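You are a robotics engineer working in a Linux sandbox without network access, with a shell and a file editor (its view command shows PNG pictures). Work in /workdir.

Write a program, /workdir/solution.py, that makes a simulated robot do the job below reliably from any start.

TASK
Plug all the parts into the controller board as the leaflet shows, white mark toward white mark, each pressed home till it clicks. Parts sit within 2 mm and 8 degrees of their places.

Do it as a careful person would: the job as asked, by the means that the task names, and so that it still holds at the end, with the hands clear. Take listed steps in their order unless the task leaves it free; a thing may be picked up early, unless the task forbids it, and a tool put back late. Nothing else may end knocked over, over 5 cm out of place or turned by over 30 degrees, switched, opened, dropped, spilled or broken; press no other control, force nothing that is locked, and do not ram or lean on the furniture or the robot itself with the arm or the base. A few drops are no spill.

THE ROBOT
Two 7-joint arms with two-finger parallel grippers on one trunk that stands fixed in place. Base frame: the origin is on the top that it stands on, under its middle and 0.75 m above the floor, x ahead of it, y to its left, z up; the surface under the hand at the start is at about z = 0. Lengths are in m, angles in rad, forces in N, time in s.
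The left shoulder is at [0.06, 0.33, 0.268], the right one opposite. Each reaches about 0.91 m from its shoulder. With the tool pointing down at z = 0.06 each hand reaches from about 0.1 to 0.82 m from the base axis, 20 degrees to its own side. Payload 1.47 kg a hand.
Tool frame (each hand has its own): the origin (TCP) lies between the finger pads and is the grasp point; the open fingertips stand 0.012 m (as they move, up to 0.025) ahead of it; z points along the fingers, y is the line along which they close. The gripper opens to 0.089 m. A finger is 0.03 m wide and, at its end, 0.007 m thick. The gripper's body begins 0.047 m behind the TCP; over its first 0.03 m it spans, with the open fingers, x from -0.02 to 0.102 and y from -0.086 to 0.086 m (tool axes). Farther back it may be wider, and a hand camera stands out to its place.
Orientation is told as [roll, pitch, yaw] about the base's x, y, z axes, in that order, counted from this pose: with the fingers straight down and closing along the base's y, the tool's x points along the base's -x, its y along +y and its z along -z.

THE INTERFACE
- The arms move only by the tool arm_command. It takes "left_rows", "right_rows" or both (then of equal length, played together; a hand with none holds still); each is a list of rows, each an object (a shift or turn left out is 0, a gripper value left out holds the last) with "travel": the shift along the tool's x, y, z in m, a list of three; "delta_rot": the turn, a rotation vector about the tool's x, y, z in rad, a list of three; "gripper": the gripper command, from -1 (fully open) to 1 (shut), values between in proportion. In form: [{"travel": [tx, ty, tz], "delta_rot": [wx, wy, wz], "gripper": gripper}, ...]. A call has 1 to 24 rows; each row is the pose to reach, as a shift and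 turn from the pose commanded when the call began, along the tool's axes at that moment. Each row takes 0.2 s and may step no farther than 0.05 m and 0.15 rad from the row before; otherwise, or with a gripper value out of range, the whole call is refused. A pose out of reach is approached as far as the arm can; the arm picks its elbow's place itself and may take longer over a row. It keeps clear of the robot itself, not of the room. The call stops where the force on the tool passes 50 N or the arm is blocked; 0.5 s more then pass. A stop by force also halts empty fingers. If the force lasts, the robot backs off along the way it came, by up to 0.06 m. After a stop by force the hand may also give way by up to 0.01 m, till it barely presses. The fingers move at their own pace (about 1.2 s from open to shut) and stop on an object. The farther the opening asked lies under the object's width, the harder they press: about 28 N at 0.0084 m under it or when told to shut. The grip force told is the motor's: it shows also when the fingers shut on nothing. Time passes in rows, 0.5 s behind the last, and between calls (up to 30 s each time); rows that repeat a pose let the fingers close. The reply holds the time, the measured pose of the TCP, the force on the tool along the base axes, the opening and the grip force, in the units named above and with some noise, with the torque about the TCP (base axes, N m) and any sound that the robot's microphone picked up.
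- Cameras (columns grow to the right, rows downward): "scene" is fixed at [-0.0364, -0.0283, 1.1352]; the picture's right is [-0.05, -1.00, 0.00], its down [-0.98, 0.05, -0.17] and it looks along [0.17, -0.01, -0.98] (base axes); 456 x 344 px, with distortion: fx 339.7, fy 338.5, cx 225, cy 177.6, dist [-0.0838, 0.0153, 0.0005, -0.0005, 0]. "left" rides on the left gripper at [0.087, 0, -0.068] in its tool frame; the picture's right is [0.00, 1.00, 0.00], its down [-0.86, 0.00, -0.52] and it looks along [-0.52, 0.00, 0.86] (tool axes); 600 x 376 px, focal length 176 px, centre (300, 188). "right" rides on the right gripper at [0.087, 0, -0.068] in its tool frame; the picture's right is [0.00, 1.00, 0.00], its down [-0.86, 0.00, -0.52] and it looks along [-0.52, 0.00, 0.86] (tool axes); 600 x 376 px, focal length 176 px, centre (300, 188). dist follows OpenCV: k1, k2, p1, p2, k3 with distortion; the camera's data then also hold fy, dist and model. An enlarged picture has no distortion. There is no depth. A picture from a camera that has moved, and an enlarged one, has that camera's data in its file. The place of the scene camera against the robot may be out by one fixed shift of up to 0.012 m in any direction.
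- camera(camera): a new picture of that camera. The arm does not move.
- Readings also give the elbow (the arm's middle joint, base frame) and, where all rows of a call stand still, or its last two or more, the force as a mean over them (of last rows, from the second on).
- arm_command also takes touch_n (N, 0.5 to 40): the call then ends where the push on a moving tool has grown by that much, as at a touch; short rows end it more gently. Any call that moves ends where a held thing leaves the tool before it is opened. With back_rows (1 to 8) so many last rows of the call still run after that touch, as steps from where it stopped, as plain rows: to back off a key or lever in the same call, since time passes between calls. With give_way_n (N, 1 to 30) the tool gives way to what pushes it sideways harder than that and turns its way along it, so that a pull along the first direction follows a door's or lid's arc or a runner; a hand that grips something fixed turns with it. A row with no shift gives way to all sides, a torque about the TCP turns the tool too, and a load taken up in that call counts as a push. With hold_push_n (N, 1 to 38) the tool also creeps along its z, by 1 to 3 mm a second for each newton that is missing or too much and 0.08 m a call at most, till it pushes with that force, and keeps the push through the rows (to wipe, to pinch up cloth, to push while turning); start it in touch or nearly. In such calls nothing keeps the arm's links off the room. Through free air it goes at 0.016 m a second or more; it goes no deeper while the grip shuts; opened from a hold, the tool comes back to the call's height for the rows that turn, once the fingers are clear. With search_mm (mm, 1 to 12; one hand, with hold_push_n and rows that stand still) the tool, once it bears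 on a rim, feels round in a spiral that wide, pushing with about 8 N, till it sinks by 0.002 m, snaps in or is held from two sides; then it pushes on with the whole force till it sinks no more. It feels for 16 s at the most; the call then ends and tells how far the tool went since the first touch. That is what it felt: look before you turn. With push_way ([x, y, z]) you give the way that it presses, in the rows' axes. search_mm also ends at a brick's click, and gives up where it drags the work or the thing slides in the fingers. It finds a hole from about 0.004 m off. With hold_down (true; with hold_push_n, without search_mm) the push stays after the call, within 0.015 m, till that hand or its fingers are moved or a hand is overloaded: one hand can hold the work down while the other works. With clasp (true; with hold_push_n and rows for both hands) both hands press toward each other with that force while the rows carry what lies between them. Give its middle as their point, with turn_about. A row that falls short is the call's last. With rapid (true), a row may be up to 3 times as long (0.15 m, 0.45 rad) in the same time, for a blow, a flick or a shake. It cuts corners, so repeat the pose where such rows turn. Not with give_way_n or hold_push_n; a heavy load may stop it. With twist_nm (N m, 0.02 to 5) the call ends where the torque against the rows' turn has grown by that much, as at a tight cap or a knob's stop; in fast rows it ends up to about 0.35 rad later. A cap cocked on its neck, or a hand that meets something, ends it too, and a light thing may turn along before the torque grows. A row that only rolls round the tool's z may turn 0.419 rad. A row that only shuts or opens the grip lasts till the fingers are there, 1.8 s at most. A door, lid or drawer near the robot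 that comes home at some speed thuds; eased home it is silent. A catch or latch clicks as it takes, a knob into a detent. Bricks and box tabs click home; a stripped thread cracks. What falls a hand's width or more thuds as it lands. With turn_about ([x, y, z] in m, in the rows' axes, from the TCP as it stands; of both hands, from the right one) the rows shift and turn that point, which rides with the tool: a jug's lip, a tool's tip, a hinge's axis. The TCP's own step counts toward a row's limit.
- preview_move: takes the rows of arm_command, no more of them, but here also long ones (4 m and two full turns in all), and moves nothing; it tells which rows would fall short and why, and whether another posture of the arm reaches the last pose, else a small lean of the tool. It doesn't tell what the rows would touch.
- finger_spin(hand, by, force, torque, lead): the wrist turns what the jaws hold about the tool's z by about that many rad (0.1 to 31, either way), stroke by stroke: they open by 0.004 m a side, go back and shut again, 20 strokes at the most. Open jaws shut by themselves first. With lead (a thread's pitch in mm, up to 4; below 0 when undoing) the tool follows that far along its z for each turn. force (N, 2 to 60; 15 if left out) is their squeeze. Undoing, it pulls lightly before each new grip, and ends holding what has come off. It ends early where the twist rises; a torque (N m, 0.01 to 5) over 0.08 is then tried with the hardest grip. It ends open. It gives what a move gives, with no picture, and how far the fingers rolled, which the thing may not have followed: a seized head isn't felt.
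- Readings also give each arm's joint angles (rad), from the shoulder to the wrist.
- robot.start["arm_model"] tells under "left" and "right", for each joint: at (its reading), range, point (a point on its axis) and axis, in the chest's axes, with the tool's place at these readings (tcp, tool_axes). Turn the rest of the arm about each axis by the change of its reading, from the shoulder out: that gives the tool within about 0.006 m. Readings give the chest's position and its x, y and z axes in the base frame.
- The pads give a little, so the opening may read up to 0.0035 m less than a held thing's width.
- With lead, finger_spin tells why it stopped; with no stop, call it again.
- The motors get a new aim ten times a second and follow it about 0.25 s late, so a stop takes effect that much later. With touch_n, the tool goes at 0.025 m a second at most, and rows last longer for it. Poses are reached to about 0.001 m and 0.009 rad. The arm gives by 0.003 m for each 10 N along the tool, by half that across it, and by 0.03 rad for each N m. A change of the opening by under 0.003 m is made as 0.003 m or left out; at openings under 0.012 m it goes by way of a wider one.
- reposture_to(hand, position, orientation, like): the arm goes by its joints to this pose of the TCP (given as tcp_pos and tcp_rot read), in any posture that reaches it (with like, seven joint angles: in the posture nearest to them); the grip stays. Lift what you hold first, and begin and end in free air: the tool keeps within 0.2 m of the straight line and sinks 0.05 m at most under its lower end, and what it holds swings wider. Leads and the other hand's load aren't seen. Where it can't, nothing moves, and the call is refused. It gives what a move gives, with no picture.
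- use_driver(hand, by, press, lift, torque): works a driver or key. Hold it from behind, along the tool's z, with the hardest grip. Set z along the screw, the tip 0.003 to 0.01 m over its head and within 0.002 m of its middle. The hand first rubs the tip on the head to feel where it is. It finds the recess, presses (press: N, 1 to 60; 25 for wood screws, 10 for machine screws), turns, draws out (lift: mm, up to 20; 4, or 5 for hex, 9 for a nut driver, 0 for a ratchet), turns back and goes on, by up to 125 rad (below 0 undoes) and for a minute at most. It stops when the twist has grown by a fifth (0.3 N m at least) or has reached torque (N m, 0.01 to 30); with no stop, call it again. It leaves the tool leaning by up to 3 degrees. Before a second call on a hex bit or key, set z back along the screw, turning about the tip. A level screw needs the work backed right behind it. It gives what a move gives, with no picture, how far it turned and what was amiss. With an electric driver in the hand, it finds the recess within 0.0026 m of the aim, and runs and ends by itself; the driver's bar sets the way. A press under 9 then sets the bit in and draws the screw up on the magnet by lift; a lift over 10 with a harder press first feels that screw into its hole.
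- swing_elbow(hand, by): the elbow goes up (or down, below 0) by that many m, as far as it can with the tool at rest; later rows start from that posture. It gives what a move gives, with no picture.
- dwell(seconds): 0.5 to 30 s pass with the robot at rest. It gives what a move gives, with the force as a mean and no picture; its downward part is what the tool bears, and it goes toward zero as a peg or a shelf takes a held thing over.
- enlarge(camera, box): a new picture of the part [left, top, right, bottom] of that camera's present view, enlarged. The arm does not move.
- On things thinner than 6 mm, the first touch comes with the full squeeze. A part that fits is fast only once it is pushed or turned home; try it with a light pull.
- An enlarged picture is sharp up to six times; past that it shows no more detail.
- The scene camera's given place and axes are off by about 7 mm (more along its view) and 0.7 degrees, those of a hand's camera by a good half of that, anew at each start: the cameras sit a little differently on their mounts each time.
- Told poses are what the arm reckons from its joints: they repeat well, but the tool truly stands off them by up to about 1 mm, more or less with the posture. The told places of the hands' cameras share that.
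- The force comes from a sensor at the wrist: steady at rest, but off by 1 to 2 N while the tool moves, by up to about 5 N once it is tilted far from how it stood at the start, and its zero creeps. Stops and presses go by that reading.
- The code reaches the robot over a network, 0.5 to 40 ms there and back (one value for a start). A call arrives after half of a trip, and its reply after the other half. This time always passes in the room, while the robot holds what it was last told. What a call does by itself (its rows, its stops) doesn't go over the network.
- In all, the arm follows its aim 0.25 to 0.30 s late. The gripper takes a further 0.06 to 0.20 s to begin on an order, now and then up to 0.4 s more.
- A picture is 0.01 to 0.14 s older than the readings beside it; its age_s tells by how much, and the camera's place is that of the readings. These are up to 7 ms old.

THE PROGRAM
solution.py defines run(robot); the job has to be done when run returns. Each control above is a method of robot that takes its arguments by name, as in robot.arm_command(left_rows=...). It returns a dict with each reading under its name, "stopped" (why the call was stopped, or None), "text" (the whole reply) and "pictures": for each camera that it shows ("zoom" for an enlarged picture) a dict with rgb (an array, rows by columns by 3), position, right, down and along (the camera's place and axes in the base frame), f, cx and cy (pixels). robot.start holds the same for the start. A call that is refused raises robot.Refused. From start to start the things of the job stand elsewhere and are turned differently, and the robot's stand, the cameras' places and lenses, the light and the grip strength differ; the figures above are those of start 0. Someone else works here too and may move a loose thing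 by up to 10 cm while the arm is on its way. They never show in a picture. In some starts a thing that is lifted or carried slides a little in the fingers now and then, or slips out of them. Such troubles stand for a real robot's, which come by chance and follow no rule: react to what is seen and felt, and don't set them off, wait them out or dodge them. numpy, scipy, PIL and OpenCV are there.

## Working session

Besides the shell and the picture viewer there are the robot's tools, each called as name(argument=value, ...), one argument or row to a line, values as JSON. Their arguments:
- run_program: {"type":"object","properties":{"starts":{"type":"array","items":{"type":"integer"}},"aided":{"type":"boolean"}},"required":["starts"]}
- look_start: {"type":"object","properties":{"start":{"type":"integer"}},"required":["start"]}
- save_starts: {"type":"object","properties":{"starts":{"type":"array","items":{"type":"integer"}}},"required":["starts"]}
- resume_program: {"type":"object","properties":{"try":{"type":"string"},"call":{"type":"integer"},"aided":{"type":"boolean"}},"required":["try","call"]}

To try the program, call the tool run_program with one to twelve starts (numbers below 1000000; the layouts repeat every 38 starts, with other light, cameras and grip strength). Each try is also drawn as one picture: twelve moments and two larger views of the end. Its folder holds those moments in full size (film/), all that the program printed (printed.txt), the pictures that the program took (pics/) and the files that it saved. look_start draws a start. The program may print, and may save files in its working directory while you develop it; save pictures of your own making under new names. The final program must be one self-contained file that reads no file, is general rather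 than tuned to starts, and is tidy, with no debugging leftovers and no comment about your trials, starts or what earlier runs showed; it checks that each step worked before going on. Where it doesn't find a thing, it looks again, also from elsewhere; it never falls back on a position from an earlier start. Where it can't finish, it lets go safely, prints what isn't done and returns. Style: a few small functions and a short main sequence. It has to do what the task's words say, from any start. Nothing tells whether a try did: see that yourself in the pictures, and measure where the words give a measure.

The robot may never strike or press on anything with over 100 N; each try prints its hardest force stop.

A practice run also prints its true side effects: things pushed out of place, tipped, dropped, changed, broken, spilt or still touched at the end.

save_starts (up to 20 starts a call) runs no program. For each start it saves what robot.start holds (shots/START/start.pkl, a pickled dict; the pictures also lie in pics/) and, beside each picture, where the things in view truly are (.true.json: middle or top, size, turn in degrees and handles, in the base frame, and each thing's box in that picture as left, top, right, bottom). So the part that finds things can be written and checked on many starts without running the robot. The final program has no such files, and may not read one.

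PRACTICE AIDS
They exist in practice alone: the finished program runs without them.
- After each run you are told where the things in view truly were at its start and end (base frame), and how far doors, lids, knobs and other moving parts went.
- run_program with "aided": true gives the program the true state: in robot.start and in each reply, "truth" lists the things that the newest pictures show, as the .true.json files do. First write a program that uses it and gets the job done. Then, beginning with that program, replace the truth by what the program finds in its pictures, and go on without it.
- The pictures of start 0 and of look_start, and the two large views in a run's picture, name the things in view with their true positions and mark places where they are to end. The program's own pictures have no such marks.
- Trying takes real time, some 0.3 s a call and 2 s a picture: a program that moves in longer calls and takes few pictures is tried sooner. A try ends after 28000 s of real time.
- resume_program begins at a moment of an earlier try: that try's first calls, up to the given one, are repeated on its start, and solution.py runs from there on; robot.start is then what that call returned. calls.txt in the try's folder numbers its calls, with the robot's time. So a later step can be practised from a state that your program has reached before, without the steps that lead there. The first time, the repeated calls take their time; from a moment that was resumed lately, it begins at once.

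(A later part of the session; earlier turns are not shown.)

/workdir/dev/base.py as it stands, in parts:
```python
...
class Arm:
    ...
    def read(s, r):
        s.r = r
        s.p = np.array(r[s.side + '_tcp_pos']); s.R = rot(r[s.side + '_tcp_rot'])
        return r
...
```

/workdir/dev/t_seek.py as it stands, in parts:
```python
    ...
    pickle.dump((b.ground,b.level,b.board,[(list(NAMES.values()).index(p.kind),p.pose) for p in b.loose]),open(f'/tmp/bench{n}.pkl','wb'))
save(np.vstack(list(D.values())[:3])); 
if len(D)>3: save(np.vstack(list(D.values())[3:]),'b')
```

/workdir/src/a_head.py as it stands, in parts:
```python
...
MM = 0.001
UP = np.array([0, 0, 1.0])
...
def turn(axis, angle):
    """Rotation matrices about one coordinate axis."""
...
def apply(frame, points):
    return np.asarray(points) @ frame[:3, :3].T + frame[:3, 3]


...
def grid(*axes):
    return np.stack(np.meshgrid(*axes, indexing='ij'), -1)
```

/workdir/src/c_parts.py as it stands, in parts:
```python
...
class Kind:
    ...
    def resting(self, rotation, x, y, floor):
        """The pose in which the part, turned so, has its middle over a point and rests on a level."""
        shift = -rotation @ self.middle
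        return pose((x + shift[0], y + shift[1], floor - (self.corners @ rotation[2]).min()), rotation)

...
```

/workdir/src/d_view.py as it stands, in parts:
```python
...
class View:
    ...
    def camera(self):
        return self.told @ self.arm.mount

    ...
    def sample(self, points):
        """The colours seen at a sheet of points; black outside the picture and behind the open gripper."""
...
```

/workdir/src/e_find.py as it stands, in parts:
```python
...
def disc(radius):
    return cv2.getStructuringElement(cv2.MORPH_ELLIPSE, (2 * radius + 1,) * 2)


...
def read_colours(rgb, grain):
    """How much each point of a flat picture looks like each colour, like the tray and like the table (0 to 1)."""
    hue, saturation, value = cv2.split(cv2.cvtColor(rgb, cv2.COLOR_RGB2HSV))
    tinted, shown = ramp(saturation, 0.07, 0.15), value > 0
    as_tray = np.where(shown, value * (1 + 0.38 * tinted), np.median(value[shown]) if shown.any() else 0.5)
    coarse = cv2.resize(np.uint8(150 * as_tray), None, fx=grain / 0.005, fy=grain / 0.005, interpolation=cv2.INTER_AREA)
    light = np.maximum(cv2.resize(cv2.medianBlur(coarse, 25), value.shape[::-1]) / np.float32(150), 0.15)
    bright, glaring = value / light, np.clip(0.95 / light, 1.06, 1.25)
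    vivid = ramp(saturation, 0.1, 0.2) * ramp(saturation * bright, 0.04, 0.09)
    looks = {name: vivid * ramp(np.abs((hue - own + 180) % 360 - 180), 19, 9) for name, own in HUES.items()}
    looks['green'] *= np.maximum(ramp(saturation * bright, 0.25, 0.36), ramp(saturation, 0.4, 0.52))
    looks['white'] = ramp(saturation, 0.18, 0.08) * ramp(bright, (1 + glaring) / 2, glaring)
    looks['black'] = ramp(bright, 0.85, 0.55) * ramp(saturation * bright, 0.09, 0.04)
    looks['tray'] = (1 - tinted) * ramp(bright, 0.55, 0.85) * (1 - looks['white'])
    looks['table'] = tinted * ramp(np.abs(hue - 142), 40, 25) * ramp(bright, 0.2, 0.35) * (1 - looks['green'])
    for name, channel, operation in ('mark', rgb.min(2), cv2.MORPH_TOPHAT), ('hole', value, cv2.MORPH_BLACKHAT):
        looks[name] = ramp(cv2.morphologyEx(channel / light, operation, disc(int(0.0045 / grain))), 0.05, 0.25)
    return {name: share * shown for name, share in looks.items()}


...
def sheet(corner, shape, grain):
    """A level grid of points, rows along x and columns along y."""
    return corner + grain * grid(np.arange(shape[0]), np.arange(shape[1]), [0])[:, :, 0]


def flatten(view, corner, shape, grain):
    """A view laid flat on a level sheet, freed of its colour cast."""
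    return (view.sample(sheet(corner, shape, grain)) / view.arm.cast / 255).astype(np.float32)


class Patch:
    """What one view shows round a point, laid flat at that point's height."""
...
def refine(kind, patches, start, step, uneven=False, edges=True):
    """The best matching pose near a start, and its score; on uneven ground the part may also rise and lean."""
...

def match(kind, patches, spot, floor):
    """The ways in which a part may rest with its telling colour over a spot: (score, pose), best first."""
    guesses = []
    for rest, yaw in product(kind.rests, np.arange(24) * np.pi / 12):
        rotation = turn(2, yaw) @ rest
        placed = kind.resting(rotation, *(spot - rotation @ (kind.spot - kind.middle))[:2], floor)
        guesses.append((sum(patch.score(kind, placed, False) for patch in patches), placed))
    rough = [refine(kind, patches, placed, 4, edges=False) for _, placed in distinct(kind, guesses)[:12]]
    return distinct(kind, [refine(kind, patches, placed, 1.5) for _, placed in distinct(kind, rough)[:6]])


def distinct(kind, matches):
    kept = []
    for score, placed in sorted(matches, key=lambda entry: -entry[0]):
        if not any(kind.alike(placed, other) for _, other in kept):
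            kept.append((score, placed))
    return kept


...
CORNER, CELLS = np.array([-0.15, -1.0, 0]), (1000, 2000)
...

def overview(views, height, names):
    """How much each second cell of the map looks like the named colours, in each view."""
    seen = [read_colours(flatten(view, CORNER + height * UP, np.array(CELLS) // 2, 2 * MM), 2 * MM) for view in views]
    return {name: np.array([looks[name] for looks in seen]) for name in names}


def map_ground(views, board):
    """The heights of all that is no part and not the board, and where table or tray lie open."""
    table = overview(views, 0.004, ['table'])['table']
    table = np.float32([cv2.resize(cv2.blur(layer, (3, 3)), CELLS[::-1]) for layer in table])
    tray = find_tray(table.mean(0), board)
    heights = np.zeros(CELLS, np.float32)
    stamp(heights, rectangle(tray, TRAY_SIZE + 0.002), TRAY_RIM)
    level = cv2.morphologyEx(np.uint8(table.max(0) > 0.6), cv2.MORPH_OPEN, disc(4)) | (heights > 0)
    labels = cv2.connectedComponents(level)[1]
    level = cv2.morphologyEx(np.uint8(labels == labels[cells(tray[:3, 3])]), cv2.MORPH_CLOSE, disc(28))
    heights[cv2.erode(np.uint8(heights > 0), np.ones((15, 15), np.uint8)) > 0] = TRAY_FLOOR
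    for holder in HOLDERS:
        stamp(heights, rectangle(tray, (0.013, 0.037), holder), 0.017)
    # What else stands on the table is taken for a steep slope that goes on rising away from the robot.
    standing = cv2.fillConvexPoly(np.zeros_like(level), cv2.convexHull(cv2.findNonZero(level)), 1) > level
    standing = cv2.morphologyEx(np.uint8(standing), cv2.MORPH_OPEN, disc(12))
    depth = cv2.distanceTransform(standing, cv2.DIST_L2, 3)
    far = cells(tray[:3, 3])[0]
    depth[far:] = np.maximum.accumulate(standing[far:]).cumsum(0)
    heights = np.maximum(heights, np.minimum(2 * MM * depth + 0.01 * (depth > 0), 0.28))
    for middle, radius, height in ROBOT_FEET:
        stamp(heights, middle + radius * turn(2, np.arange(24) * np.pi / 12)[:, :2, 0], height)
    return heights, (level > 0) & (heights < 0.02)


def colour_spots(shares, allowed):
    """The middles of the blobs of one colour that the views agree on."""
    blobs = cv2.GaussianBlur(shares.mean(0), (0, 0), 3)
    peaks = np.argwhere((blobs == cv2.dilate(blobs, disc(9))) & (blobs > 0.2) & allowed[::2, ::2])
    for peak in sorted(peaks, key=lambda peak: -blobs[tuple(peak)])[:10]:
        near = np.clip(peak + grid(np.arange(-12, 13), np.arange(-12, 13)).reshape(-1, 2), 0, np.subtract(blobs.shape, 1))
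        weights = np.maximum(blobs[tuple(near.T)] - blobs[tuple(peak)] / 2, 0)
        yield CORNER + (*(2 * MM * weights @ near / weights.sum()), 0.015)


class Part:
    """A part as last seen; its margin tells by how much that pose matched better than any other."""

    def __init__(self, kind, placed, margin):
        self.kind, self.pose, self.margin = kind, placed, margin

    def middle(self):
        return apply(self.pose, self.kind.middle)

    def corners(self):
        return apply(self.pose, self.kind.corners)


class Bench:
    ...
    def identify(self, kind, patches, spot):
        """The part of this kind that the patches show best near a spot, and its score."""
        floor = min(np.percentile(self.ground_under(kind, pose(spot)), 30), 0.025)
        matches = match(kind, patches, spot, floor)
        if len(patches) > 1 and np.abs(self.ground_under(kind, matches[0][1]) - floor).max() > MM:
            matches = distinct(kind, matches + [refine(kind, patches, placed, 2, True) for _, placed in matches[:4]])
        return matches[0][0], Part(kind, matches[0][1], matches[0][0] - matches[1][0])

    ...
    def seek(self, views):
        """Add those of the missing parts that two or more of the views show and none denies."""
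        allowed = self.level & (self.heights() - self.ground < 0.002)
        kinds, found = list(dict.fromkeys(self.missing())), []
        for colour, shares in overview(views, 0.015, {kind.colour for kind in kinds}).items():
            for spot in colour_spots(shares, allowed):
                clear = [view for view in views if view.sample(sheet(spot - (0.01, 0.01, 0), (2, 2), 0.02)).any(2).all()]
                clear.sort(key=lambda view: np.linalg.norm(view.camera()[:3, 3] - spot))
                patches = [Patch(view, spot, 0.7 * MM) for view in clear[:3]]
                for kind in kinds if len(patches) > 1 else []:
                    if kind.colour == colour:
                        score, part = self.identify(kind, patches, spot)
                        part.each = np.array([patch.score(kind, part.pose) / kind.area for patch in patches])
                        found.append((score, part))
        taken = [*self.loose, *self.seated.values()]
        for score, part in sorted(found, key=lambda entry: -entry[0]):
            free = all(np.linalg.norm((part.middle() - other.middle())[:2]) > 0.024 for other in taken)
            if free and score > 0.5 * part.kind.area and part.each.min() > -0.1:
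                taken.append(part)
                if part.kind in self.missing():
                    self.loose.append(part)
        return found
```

View /tmp/a.png

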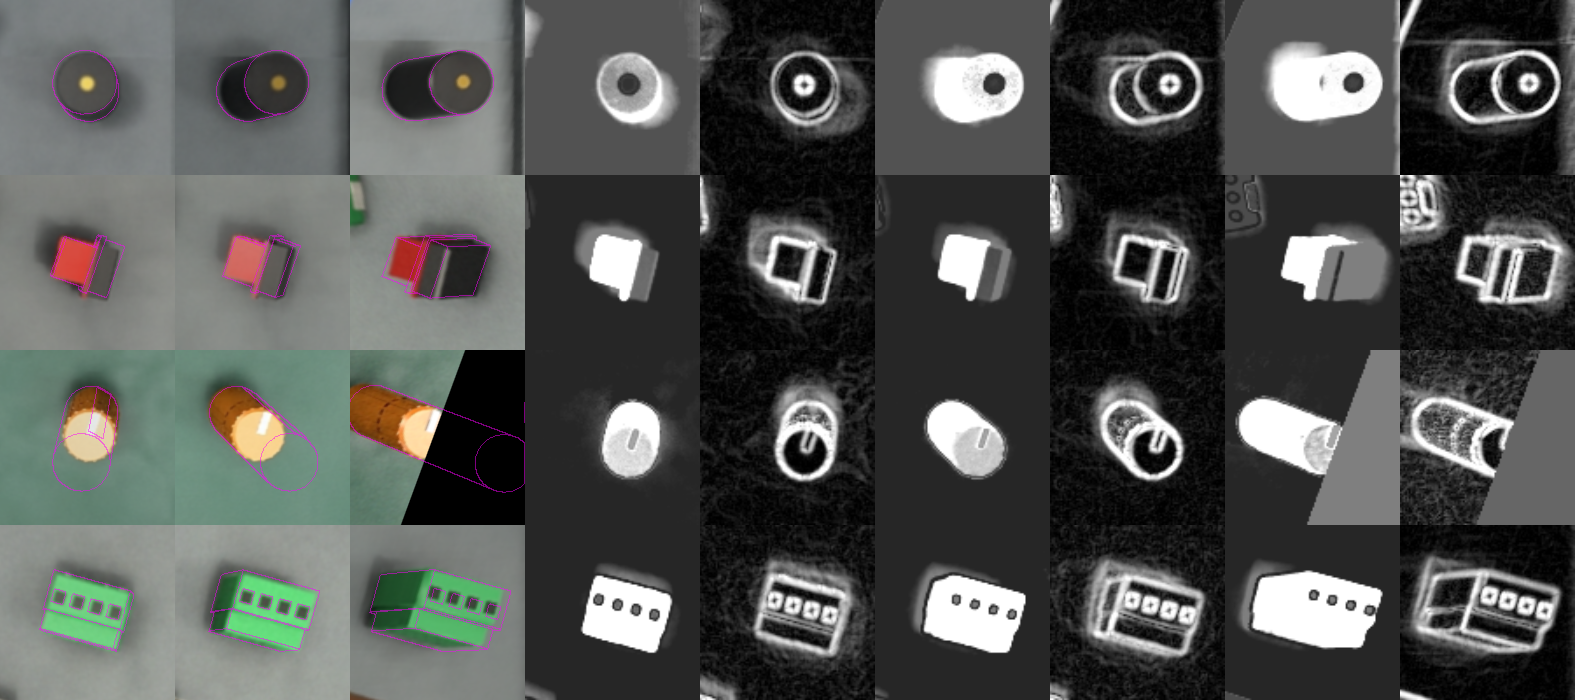

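```bash
cd /workdir && python3 - <<'E'
s=open('src/e_find.py').read()
a=s.index("def match(kind"); b=s.index("def distinct")
s=s[:a]+'''def match(kind, patches, spot, floor):
    """The ways in which a part may rest with its telling colour over a spot: (score, pose), best first."""
    def best_turns(rest, pivot, over, count):
        rotations = turn(2, np.arange(24) * np.pi / 12) @ rest
        guesses = [kind.resting(rotation, *(over - rotation @ (pivot - kind.middle))[:2], floor) for rotation in rotations]
        return distinct(kind, [(sum(patch.score(kind, guess, False) for patch in patches), guess) for guess in guesses])[:count]

    rough = []
    for rest in kind.rests:
        _, centred = refine(kind, patches, best_turns(rest, kind.spot, spot, 1)[0][1], 4, edges=False)
        rough += [refine(kind, patches, guess, 2, edges=False)
                  for _, guess in best_turns(rest, kind.spot, apply(centred, kind.spot), 3)]
    return distinct(kind, [refine(kind, patches, placed, 1.5) for _, placed in sorted(rough, key=lambda entry: -entry[0])[:7]])


'''+s[b:]
a=s.index("def overview"); b=s.index("def map_ground")
s=s[:a]+'''def overview(view, height):
    """The colours that a view shows at each second cell of the map."""
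    return read_colours(flatten(view, CORNER + height * UP, np.array(CELLS) // 2, 2 * MM), 2 * MM)


'''+s[b:]
s=s.replace('''    table = overview(views, 0.004, ['table'])['table']
    table = np.float32([cv2.resize(cv2.blur(layer, (3, 3)), CELLS[::-1]) for layer in table])
''','''    table = np.float32([cv2.resize(cv2.blur(overview(view, 0.004)['table'], (3, 3)), CELLS[::-1]) for view in views])
''')
a=s.index("def colour_spots"); b=s.index("class Part")
s=s[:a]+'''def colour_spots(views, colours, allowed):
    """The middles of the blobs of some colours, where no view shows bare ground; steep views count most."""
    points = sheet(CORNER + 0.012 * UP, np.array(CELLS) // 2, 2 * MM)
    shares, total, bare = dict.fromkeys(colours, 0), 1e-6, 0
    for view in views:
        looks, rays = overview(view, 0.012), view.camera()[:3, 3] - points
        weight = looks['shown'] * (rays[..., 2] / np.linalg.norm(rays, axis=2)) ** 4
        shares = {colour: share + weight * looks[colour] for colour, share in shares.items()}
        total, bare = total + weight, np.maximum(bare, cv2.erode(looks['table'] + looks['tray'], disc(1)))
    for colour, share in shares.items():
        blobs = cv2.GaussianBlur(share / total * (1 - 0.7 * bare), (0, 0), 3)
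        peaks = np.argwhere((blobs == cv2.dilate(blobs, disc(9))) & (blobs > 0.12) & allowed[::2, ::2])
        for peak in sorted(peaks, key=lambda peak: -blobs[tuple(peak)])[:6]:
            near = tuple(np.clip(peak + grid(*[np.arange(-12, 13)] * 2).reshape(-1, 2), 0, np.subtract(blobs.shape, 1)).T)
            yield colour, np.average(points[near], 0, np.maximum(blobs[near] - blobs[tuple(peak)] / 2, 0))


'''+s[b:]
s=s.replace("    return {name: share * shown for name, share in looks.items()}","    return {name: share * shown for name, share in looks.items()} | {'shown': shown}")
a=s.index("        for colour, shares in overview"); b=s.index("        taken = [")
s=s[:a]+'''        for colour, spot in colour_spots(views, {kind.colour for kind in kinds}, allowed):
            clear = [view for view in views if view.sample(sheet(spot - (0.01, 0.01, 0), (2, 2), 0.02)).any(2).all()]
            clear.sort(key=lambda view: np.linalg.norm(view.camera()[:3, 3] - spot))
            patches = [Patch(view, spot, 0.7 * MM) for view in clear[:3]]
            for kind in kinds if len(patches) > 1 else []:
                if kind.colour == colour:
                    score, part = self.identify(kind, patches, spot)
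                    part.each = np.array([patch.score(kind, part.pose) / kind.area for patch in patches])
                    found.append((score, part))
'''+s[b:]
open('src/e_find.py','w').write(s)
E
sed -i 's/^save(np.vstack(list(D.values())\[:3\])); /save(np.vstack(list(D.values())[:3]),f"s{sys.argv[1]}")/' dev/t_seek.py
export OMP_NUM_THREADS=1; (python3 dev/t_seek.py 1 7 10 > /tmp/o1 & python3 dev/t_seek.py 19 28 30 > /tmp/o2; wait); cat /tmp/o1 /tmp/o2| sed 's/array//g'
```

```text
START 1 28 47 []
  capacitor [ 142.2 -450.2   10.9] tilt 90 dir 141 up x m 5 [1.28 1.25 1.17] | 
  others []
START 7 28 47 []
  display   [ 158.5 -110.4    8.8] tilt 0 dir 129 up z m 615 [2.27 1.33 1.74] | (([-0.5,  1.6, -1.2]), 39.0, 7)
  knob      [443.3 212.1  14. ] tilt 0 dir -100 up z m 86 [1.59 1.44 1.94] | 
  2-way plu [398.4 259.2   7.5] tilt 90 dir -22 up x m 10 [0.87 1.03 1.8 ] | (([-1.6,  1.2, -0.5]), -111.0, 90)
  others []
START 10 27 44 ['red fuse']
  display   [161.9 166.9   8.8] tilt 0 dir 41 up z m 802 [2.31 1.77 1.77] | 
  others [('red fuse', ([ 141., -176.]), ([0.18, 1.85, 1.79])), ('motor driver', ([ 146., -179.]), ([0.93, 1.51, 1.48]))]
START 19 27 43 ['2-way plug']
  yellow fu [ 435.7 -135.1    6.4] tilt 95 dir 5 up x m 576 [2.96 2.69 2.54] | (([-1.3, -0.1, -0.6]), 95.0, 96)
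  red fuse  [ 165.2 -464.1    9.3] tilt 90 dir -5 up x m 318 [1.99 2.49 1.22] | 
  knob      [ 187.5 -394.    14. ] tilt 0 dir -153 up z m 113 [1.87 1.91 1.77] | 
  others [('2-way plug', ([433., 163.]), ([2.22, 2.08, 1.61])), ('3-way plug', ([430., 162.]), ([1.62, 1.58, 1.46])), ('4-way plug', ([431., 166.]), ([1.03, 1.02, 0.72]))]
START 28 26 44 []
  red fuse  [ 207.3 -522.     9.9] tilt 93 dir -21 up x m 453 [2.59 2.57 1.89] | (([ 1.3, -0. , -1.1]), 68.0, 93)
  yellow fu [ 505.4 -295.2    3.8] tilt 93 dir -172 up x m 159 [1.95 1.81 1.64] | (([10.4,  1.8, -1.2]), 95.0, 88)
  knob      [ 119.5 -496.3    9. ] tilt 0 dir -110 up z m 85 [1.48 1.88 1.6 ] | 
  others []
START 30 26 43 []
  capacitor [ 303.1 -550.2   15.9] tilt 90 dir 11 up x m 1 [1.5  1.39 1.42] | (([ 0.1,  0.8, -0.1]), -79.0, 90)
  capacitor [ 403.3 -374.7   15.9] tilt 90 dir 1 up x m 13 [1.45 1.4  1.06] | (([-0.7,  1.3, -0.1]), 91.0, 90)
  yellow fu [ 495.2 -213.5    4.3] tilt 87 dir -145 up x m 284 [1.77 1.52 1.5 ] | (([ 7.2,  6.5, -4.7]), 122.0, 103)
  knob      [397.7 140.   14. ] tilt 0 dir 13 up z m 126 [1.77 1.78 1.66] | 
  others []
```

```bash
cd /workdir; ls; wc -l src/*; cat src/a_head.py src/b_kin.py src/c_parts.py
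```

```text
dev
pics
runs
shots
solution.py
src
st.py
start0
tl.py
   58 src/a_head.py
   47 src/b_kin.py
  100 src/c_parts.py
  109 src/d_view.py
  303 src/e_find.py
  617 total
"""Plug the loose parts into the controller board, in the leaflet's order, mark toward mark.

The hand cameras are calibrated on the board's white marks and map the table. Each part is found by
matching its shape to the pictures, stood up if it lies, and pressed into its socket till it clicks.
Poses are 4 x 4 matrices in the base frame; lengths are in metres unless a table says mm.
"""
from collections import namedtuple
from itertools import product

import cv2
import numpy as np
from scipy.optimize import least_squares, minimize
from scipy.spatial.transform import Rotation

MM = 0.001
UP = np.array([0, 0, 1.0])


# ---------------------------------------------------------------- geometry

def turn(axis, angle):
    """Rotation matrices about one coordinate axis."""
    angle = np.asarray(angle, float)
    matrix = np.zeros(angle.shape + (3, 3))
    i, j = (axis + 1) % 3, (axis + 2) % 3
    matrix[..., axis, axis] = 1
    matrix[..., i, i] = matrix[..., j, j] = np.cos(angle)
    matrix[..., j, i] = np.sin(angle)
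    matrix[..., i, j] = -np.sin(angle)
    return matrix


def pose(position=(0, 0, 0), rotation=np.eye(3)):
    matrix = np.eye(4)
    matrix[:3, :3], matrix[:3, 3] = rotation, position
    return matrix


def apply(frame, points):
    return np.asarray(points) @ frame[:3, :3].T + frame[:3, 3]


def raised(frame, height):
    return pose((0, 0, height)) @ frame


def rotvec(rotation):
    return Rotation.from_matrix(rotation).as_rotvec()


def wrap(angle):
    return (angle + np.pi) % (2 * np.pi) - np.pi


def grid(*axes):
    return np.stack(np.meshgrid(*axes, indexing='ij'), -1)


# ---------------------------------------------------------------- the arms' build

SIDES = {'left': 1, 'right': -1}
SHOULDER = {side: np.array([0.06, 0.33 * sign, 0.268]) for side, sign in SIDES.items()}
JOINT_SIGN = {'left': np.array([-1, 1, -1, 1, -1, 1, -1]), 'right': np.ones(7)}
UPPER_ARM, FOREARM, HAND = np.array([[0.0525, 0, 0.293], [-0.0775, 0, 0.3425], [-0.076, 0, 0.2468]])
JOINT_LOW = np.array([-3.054, -2.024, -3.054, -0.05, -3.054, -1.658, -3.054])
JOINT_HIGH = np.array([3.054, 2.059, 3.054, 3.159, 3.054, 3.106, 3.054])
DOWN = np.diag([-1.0, 1.0, -1.0])
CAMERA = np.array([0.087, 0, -0.068])


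def forward(side, joints):
    """Elbow, wrist, TCP and tool axes at these joint angles."""
    q = np.moveaxis(joints * JOINT_SIGN[side], -1, 0)
    upper = turn(2, q[0]) @ turn(1, q[1]) @ turn(2, q[2])
    fore = upper @ turn(1, q[3])
    hand = fore @ turn(2, q[4]) @ turn(1, q[5])
    elbow = SHOULDER[side] + upper @ UPPER_ARM
    wrist = elbow + fore @ FOREARM
    return elbow, wrist, wrist + hand @ HAND, hand @ turn(2, q[6] + np.pi)


def inverse(side, tool):
    """The postures that reach a tool pose, sampled over the last joint."""
    q7, branch = grid(np.linspace(-3, 3, 121), [1, -1]).reshape(-1, 2).T
    hand = tool[:3, :3] @ turn(2, np.pi - q7)
    reach = tool[:3, 3] - hand @ HAND - SHOULDER[side]
    a, b = np.linalg.norm(UPPER_ARM), np.linalg.norm(FOREARM)
    with np.errstate(invalid='ignore'):
        q4 = np.arccos(UPPER_ARM @ FOREARM / a / b) + np.arccos(((reach ** 2).sum(1) - a * a - b * b) / (2 * a * b))
        x, y, z = np.einsum('nji,nj->in', hand, reach)
        q6 = branch * np.arccos((turn(1, -q4) @ UPPER_ARM + FOREARM)[:, 2] / np.hypot(x, z)) - np.arctan2(x, z)
        q5 = np.pi - np.arctan2(y, x * np.cos(q6) + z * np.sin(q6))
        upper = hand @ turn(1, -q6) @ turn(2, -q5) @ turn(1, -q4)
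        q = np.stack([np.arctan2(upper[:, 1, 2], upper[:, 0, 2]), np.arccos(upper[:, 2, 2]),
                      np.arctan2(upper[:, 2, 1], -upper[:, 2, 0]), q4, q5, q6, q7], 1)
        q = wrap(np.vstack([q, q * [1, -1, 1, 1, 1, 1, 1] + [np.pi, 0, np.pi, 0, 0, 0, 0]])) * JOINT_SIGN[side]
        return q[((q > JOINT_LOW + 0.06) & (q < JOINT_HIGH - 0.06)).all(1)]


def viewpoint(camera, yaw, pitch):
    """The tool pose that puts the hand's camera at a point."""
    rotation = turn(2, yaw) @ turn(1, pitch) @ DOWN
    return pose(camera - rotation @ CAMERA, rotation)


# ---------------------------------------------------------------- the parts' shapes (mm)
# A part's frame has its origin under the middle of its foot, z up, and the white mark toward -x.

HUES = {'blue': 220, 'green': 135, 'red': 1, 'yellow': 52, 'brown': 20, 'orange': 29, 'purple': 264, 'screen': 70}
COLOURS = ['floor', *HUES, 'black', 'metal', 'mark', 'hole']
Face = namedtuple('Face', 'colour corners normal')


def box(colour, depth, width, low, high, x=0, y=0):
    """The faces of a box; one of no depth or height is a patch on another's face."""
    corners = MM * grid([x - depth / 2, x + depth / 2], [y - width / 2, y + width / 2], [low, high])
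    sides = [(2, 1)] if low == high else [(0, int(x > 0))] if depth == 0 else product(range(3), (0, 1))
    return [Face(colour, corners.take(end, axis).reshape(4, 3)[[0, 1, 3, 2]], (2 * end - 1) * np.eye(3)[axis])
            for axis, end in sides]


def drum(colour, diameter, low, high):
    """The mantle, which has no one normal, and the ends of a cylinder; one of no height is a round patch."""
    ring = turn(2, np.arange(24) * np.pi / 12)[:, :, 0] * diameter / 2
    foot, top = MM * (ring + (0, 0, low)), MM * (ring + (0, 0, high))
    faces = [Face(colour, np.vstack([foot, top]), np.zeros(3)), Face(colour, foot, -UP), Face(colour, top, UP)]
    return faces[2:] if low == high else faces


class Kind:
    """A kind of part: its telling colour, its solids as lists of faces, and how many turns of it look alike."""

    def __init__(self, name, colour, solids, turns=1, round=False):
        self.name, self.colour, self.solids, self.turns, self.round = name, colour, solids, turns, round
        self.faces = [face for solid in solids for face in solid]
        self.corners = np.vstack([face.corners for face in self.faces])
        self.ends = np.cumsum([0] + [len(face.corners) for face in self.faces])
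        self.normals = np.array([face.normal for face in self.faces])
        self.levels = np.array([solid[0].corners[:, 2].mean() for solid in solids for _ in solid])
        self.colours = np.array([0] + [COLOURS.index(face.colour) for face in self.faces])
        self.size = np.ptp(self.corners, axis=0)
        self.middle, self.area = self.size * UP / 2, (self.size / MM).prod() ** (2 / 3)
        self.spot = np.vstack([face.corners for face in self.faces if face.colour == colour]).mean(0)
        sides = [0] if round else np.arange(4 // turns) * np.pi / 2
        self.rests = [np.eye(3), *(self.settle(turn(2, side)) for side in sides), turn(1, np.pi)]

    def settle(self, roll):
        """How the part lies on one of its sides."""
        leans = turn(1, np.radians(np.arange(-115, -65, 0.5))) @ roll
        return leans[np.argmax(((self.corners - self.middle) @ leans[:, 2].T).min(0))]

    def resting(self, rotation, x, y, floor):
        """The pose in which the part, turned so, has its middle over a point and rests on a level."""
        shift = -rotation @ self.middle
        return pose((x + shift[0], y + shift[1], floor - (self.corners @ rotation[2]).min()), rotation)

    def alike(self, first, second):
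        """Whether two poses are turned so much the same that they call for the same handling."""
        across, upright = first[:3, 0] @ second[:3, 0], first[2, 2] > 0.7
        if first[:3, 2] @ second[:3, 2] < 0.9:
            return False
        if upright and self.turns == 1:
            return across > 0.9
        return self.round or abs(across) > 0.9


def plug(ways):
    width = 0.8 + 7.6 * ways
    body = box('green', 15, width, 8, 23.7) + box('mark', 4, 11, 23.7, 23.7, -5.3)
    for y in 7.5 * (np.arange(ways) - (ways - 1) / 2):
        body += box('hole', 0, 4.4, 11.8, 16.6, 7.5, y) + box('metal', 4, 4, 23.7, 23.7, 1.5, y)
    return Kind(f'{ways}-way plug', 'green', [box('green', 12, width - 1.3, 0, 8), body])


def fuse(colour):
    blades = [box('metal', 2, 8, 0, 9, y=y) for y in (-8.5, 8.5)]
    return Kind(f'{colour} fuse', colour, [*blades, box(colour, 8, 27.5, 9, 28), box(colour, 10, 29.5, 28, 31)], turns=2)


PLUGS, FUSES = [plug(ways) for ways in (2, 3, 4)], [fuse('yellow'), fuse('red')]
RELAY = Kind('relay', 'blue', [
    box('black', 27, 21, 0, 7), box('blue', 28, 22, 7, 33.5) + box('mark', 4, 13, 33.5, 33.5, -10.5)])
CAPACITOR = Kind('capacitor', 'brown', [
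    drum('brown', 21.8, 0, 35) + drum('metal', 17, 35, 35) + box('mark', 5, 6.5, 35, 35, -8.3)
    + box('mark', 0, 6, 2, 34, -10.9)], round=True)
DRIVER = Kind('motor driver', 'red', [
    box('black', 21, 15.5, 0, 8), box('red', 23, 17, 8, 10) + box('mark', 4, 12, 10, 10, -9),
    box('red', 16, 15, 10, 22.6, 1.8)])
BUZZER = Kind('buzzer', 'black', [drum('black', 24.7, 0, 19) + drum('mark', 5, 19, 19)], turns=12, round=True)
PROCESSOR = Kind('processor', 'purple', [
    box('black', 24, 50, 0, 9), box('purple', 27, 53, 9, 11) + box('mark', 4.5, 14.5, 11, 11, -11),
    box('metal', 18, 22, 11, 14, y=7.5), box('metal', 8, 8, 11, 14.5, y=-22.5)])
KNOB = Kind('knob', 'orange', [drum('orange', 20.7, 0, 18) + box('mark', 9, 3, 18, 18, -5.6)], round=True)
DISPLAY = Kind('display', 'screen', [
    box('black', 27, 54, 0, 8),
    box('blue', 31, 57.5, 8, 17.7) + box('screen', 19, 50, 17.7, 17.7, 3) + box('mark', 4, 14, 17.7, 17.7, -12)])

# The sockets in the leaflet's order: the kind of part and its place in the board's frame (mm).
Socket = namedtuple('Socket', 'kind x y')
SOCKETS = [Socket(kind, x, y) for kind, x, row in (
    (PLUGS[0], 82, [110]), (PLUGS[1], 82, [60]), (PLUGS[2], 82, [5]), (FUSES[0], 82, [-58]), (FUSES[1], 82, [-112]),
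    (RELAY, 25.7, [110, 60, 10]), (CAPACITOR, 27.6, [-55, -110]), (DRIVER, -27.1, [110, 60]), (BUZZER, -27.1, [-110]),
    (PROCESSOR, -27.1, [-22]), (KNOB, -75.8, [-25, -95]), (DISPLAY, -77.8, [80])) for y in row]
```

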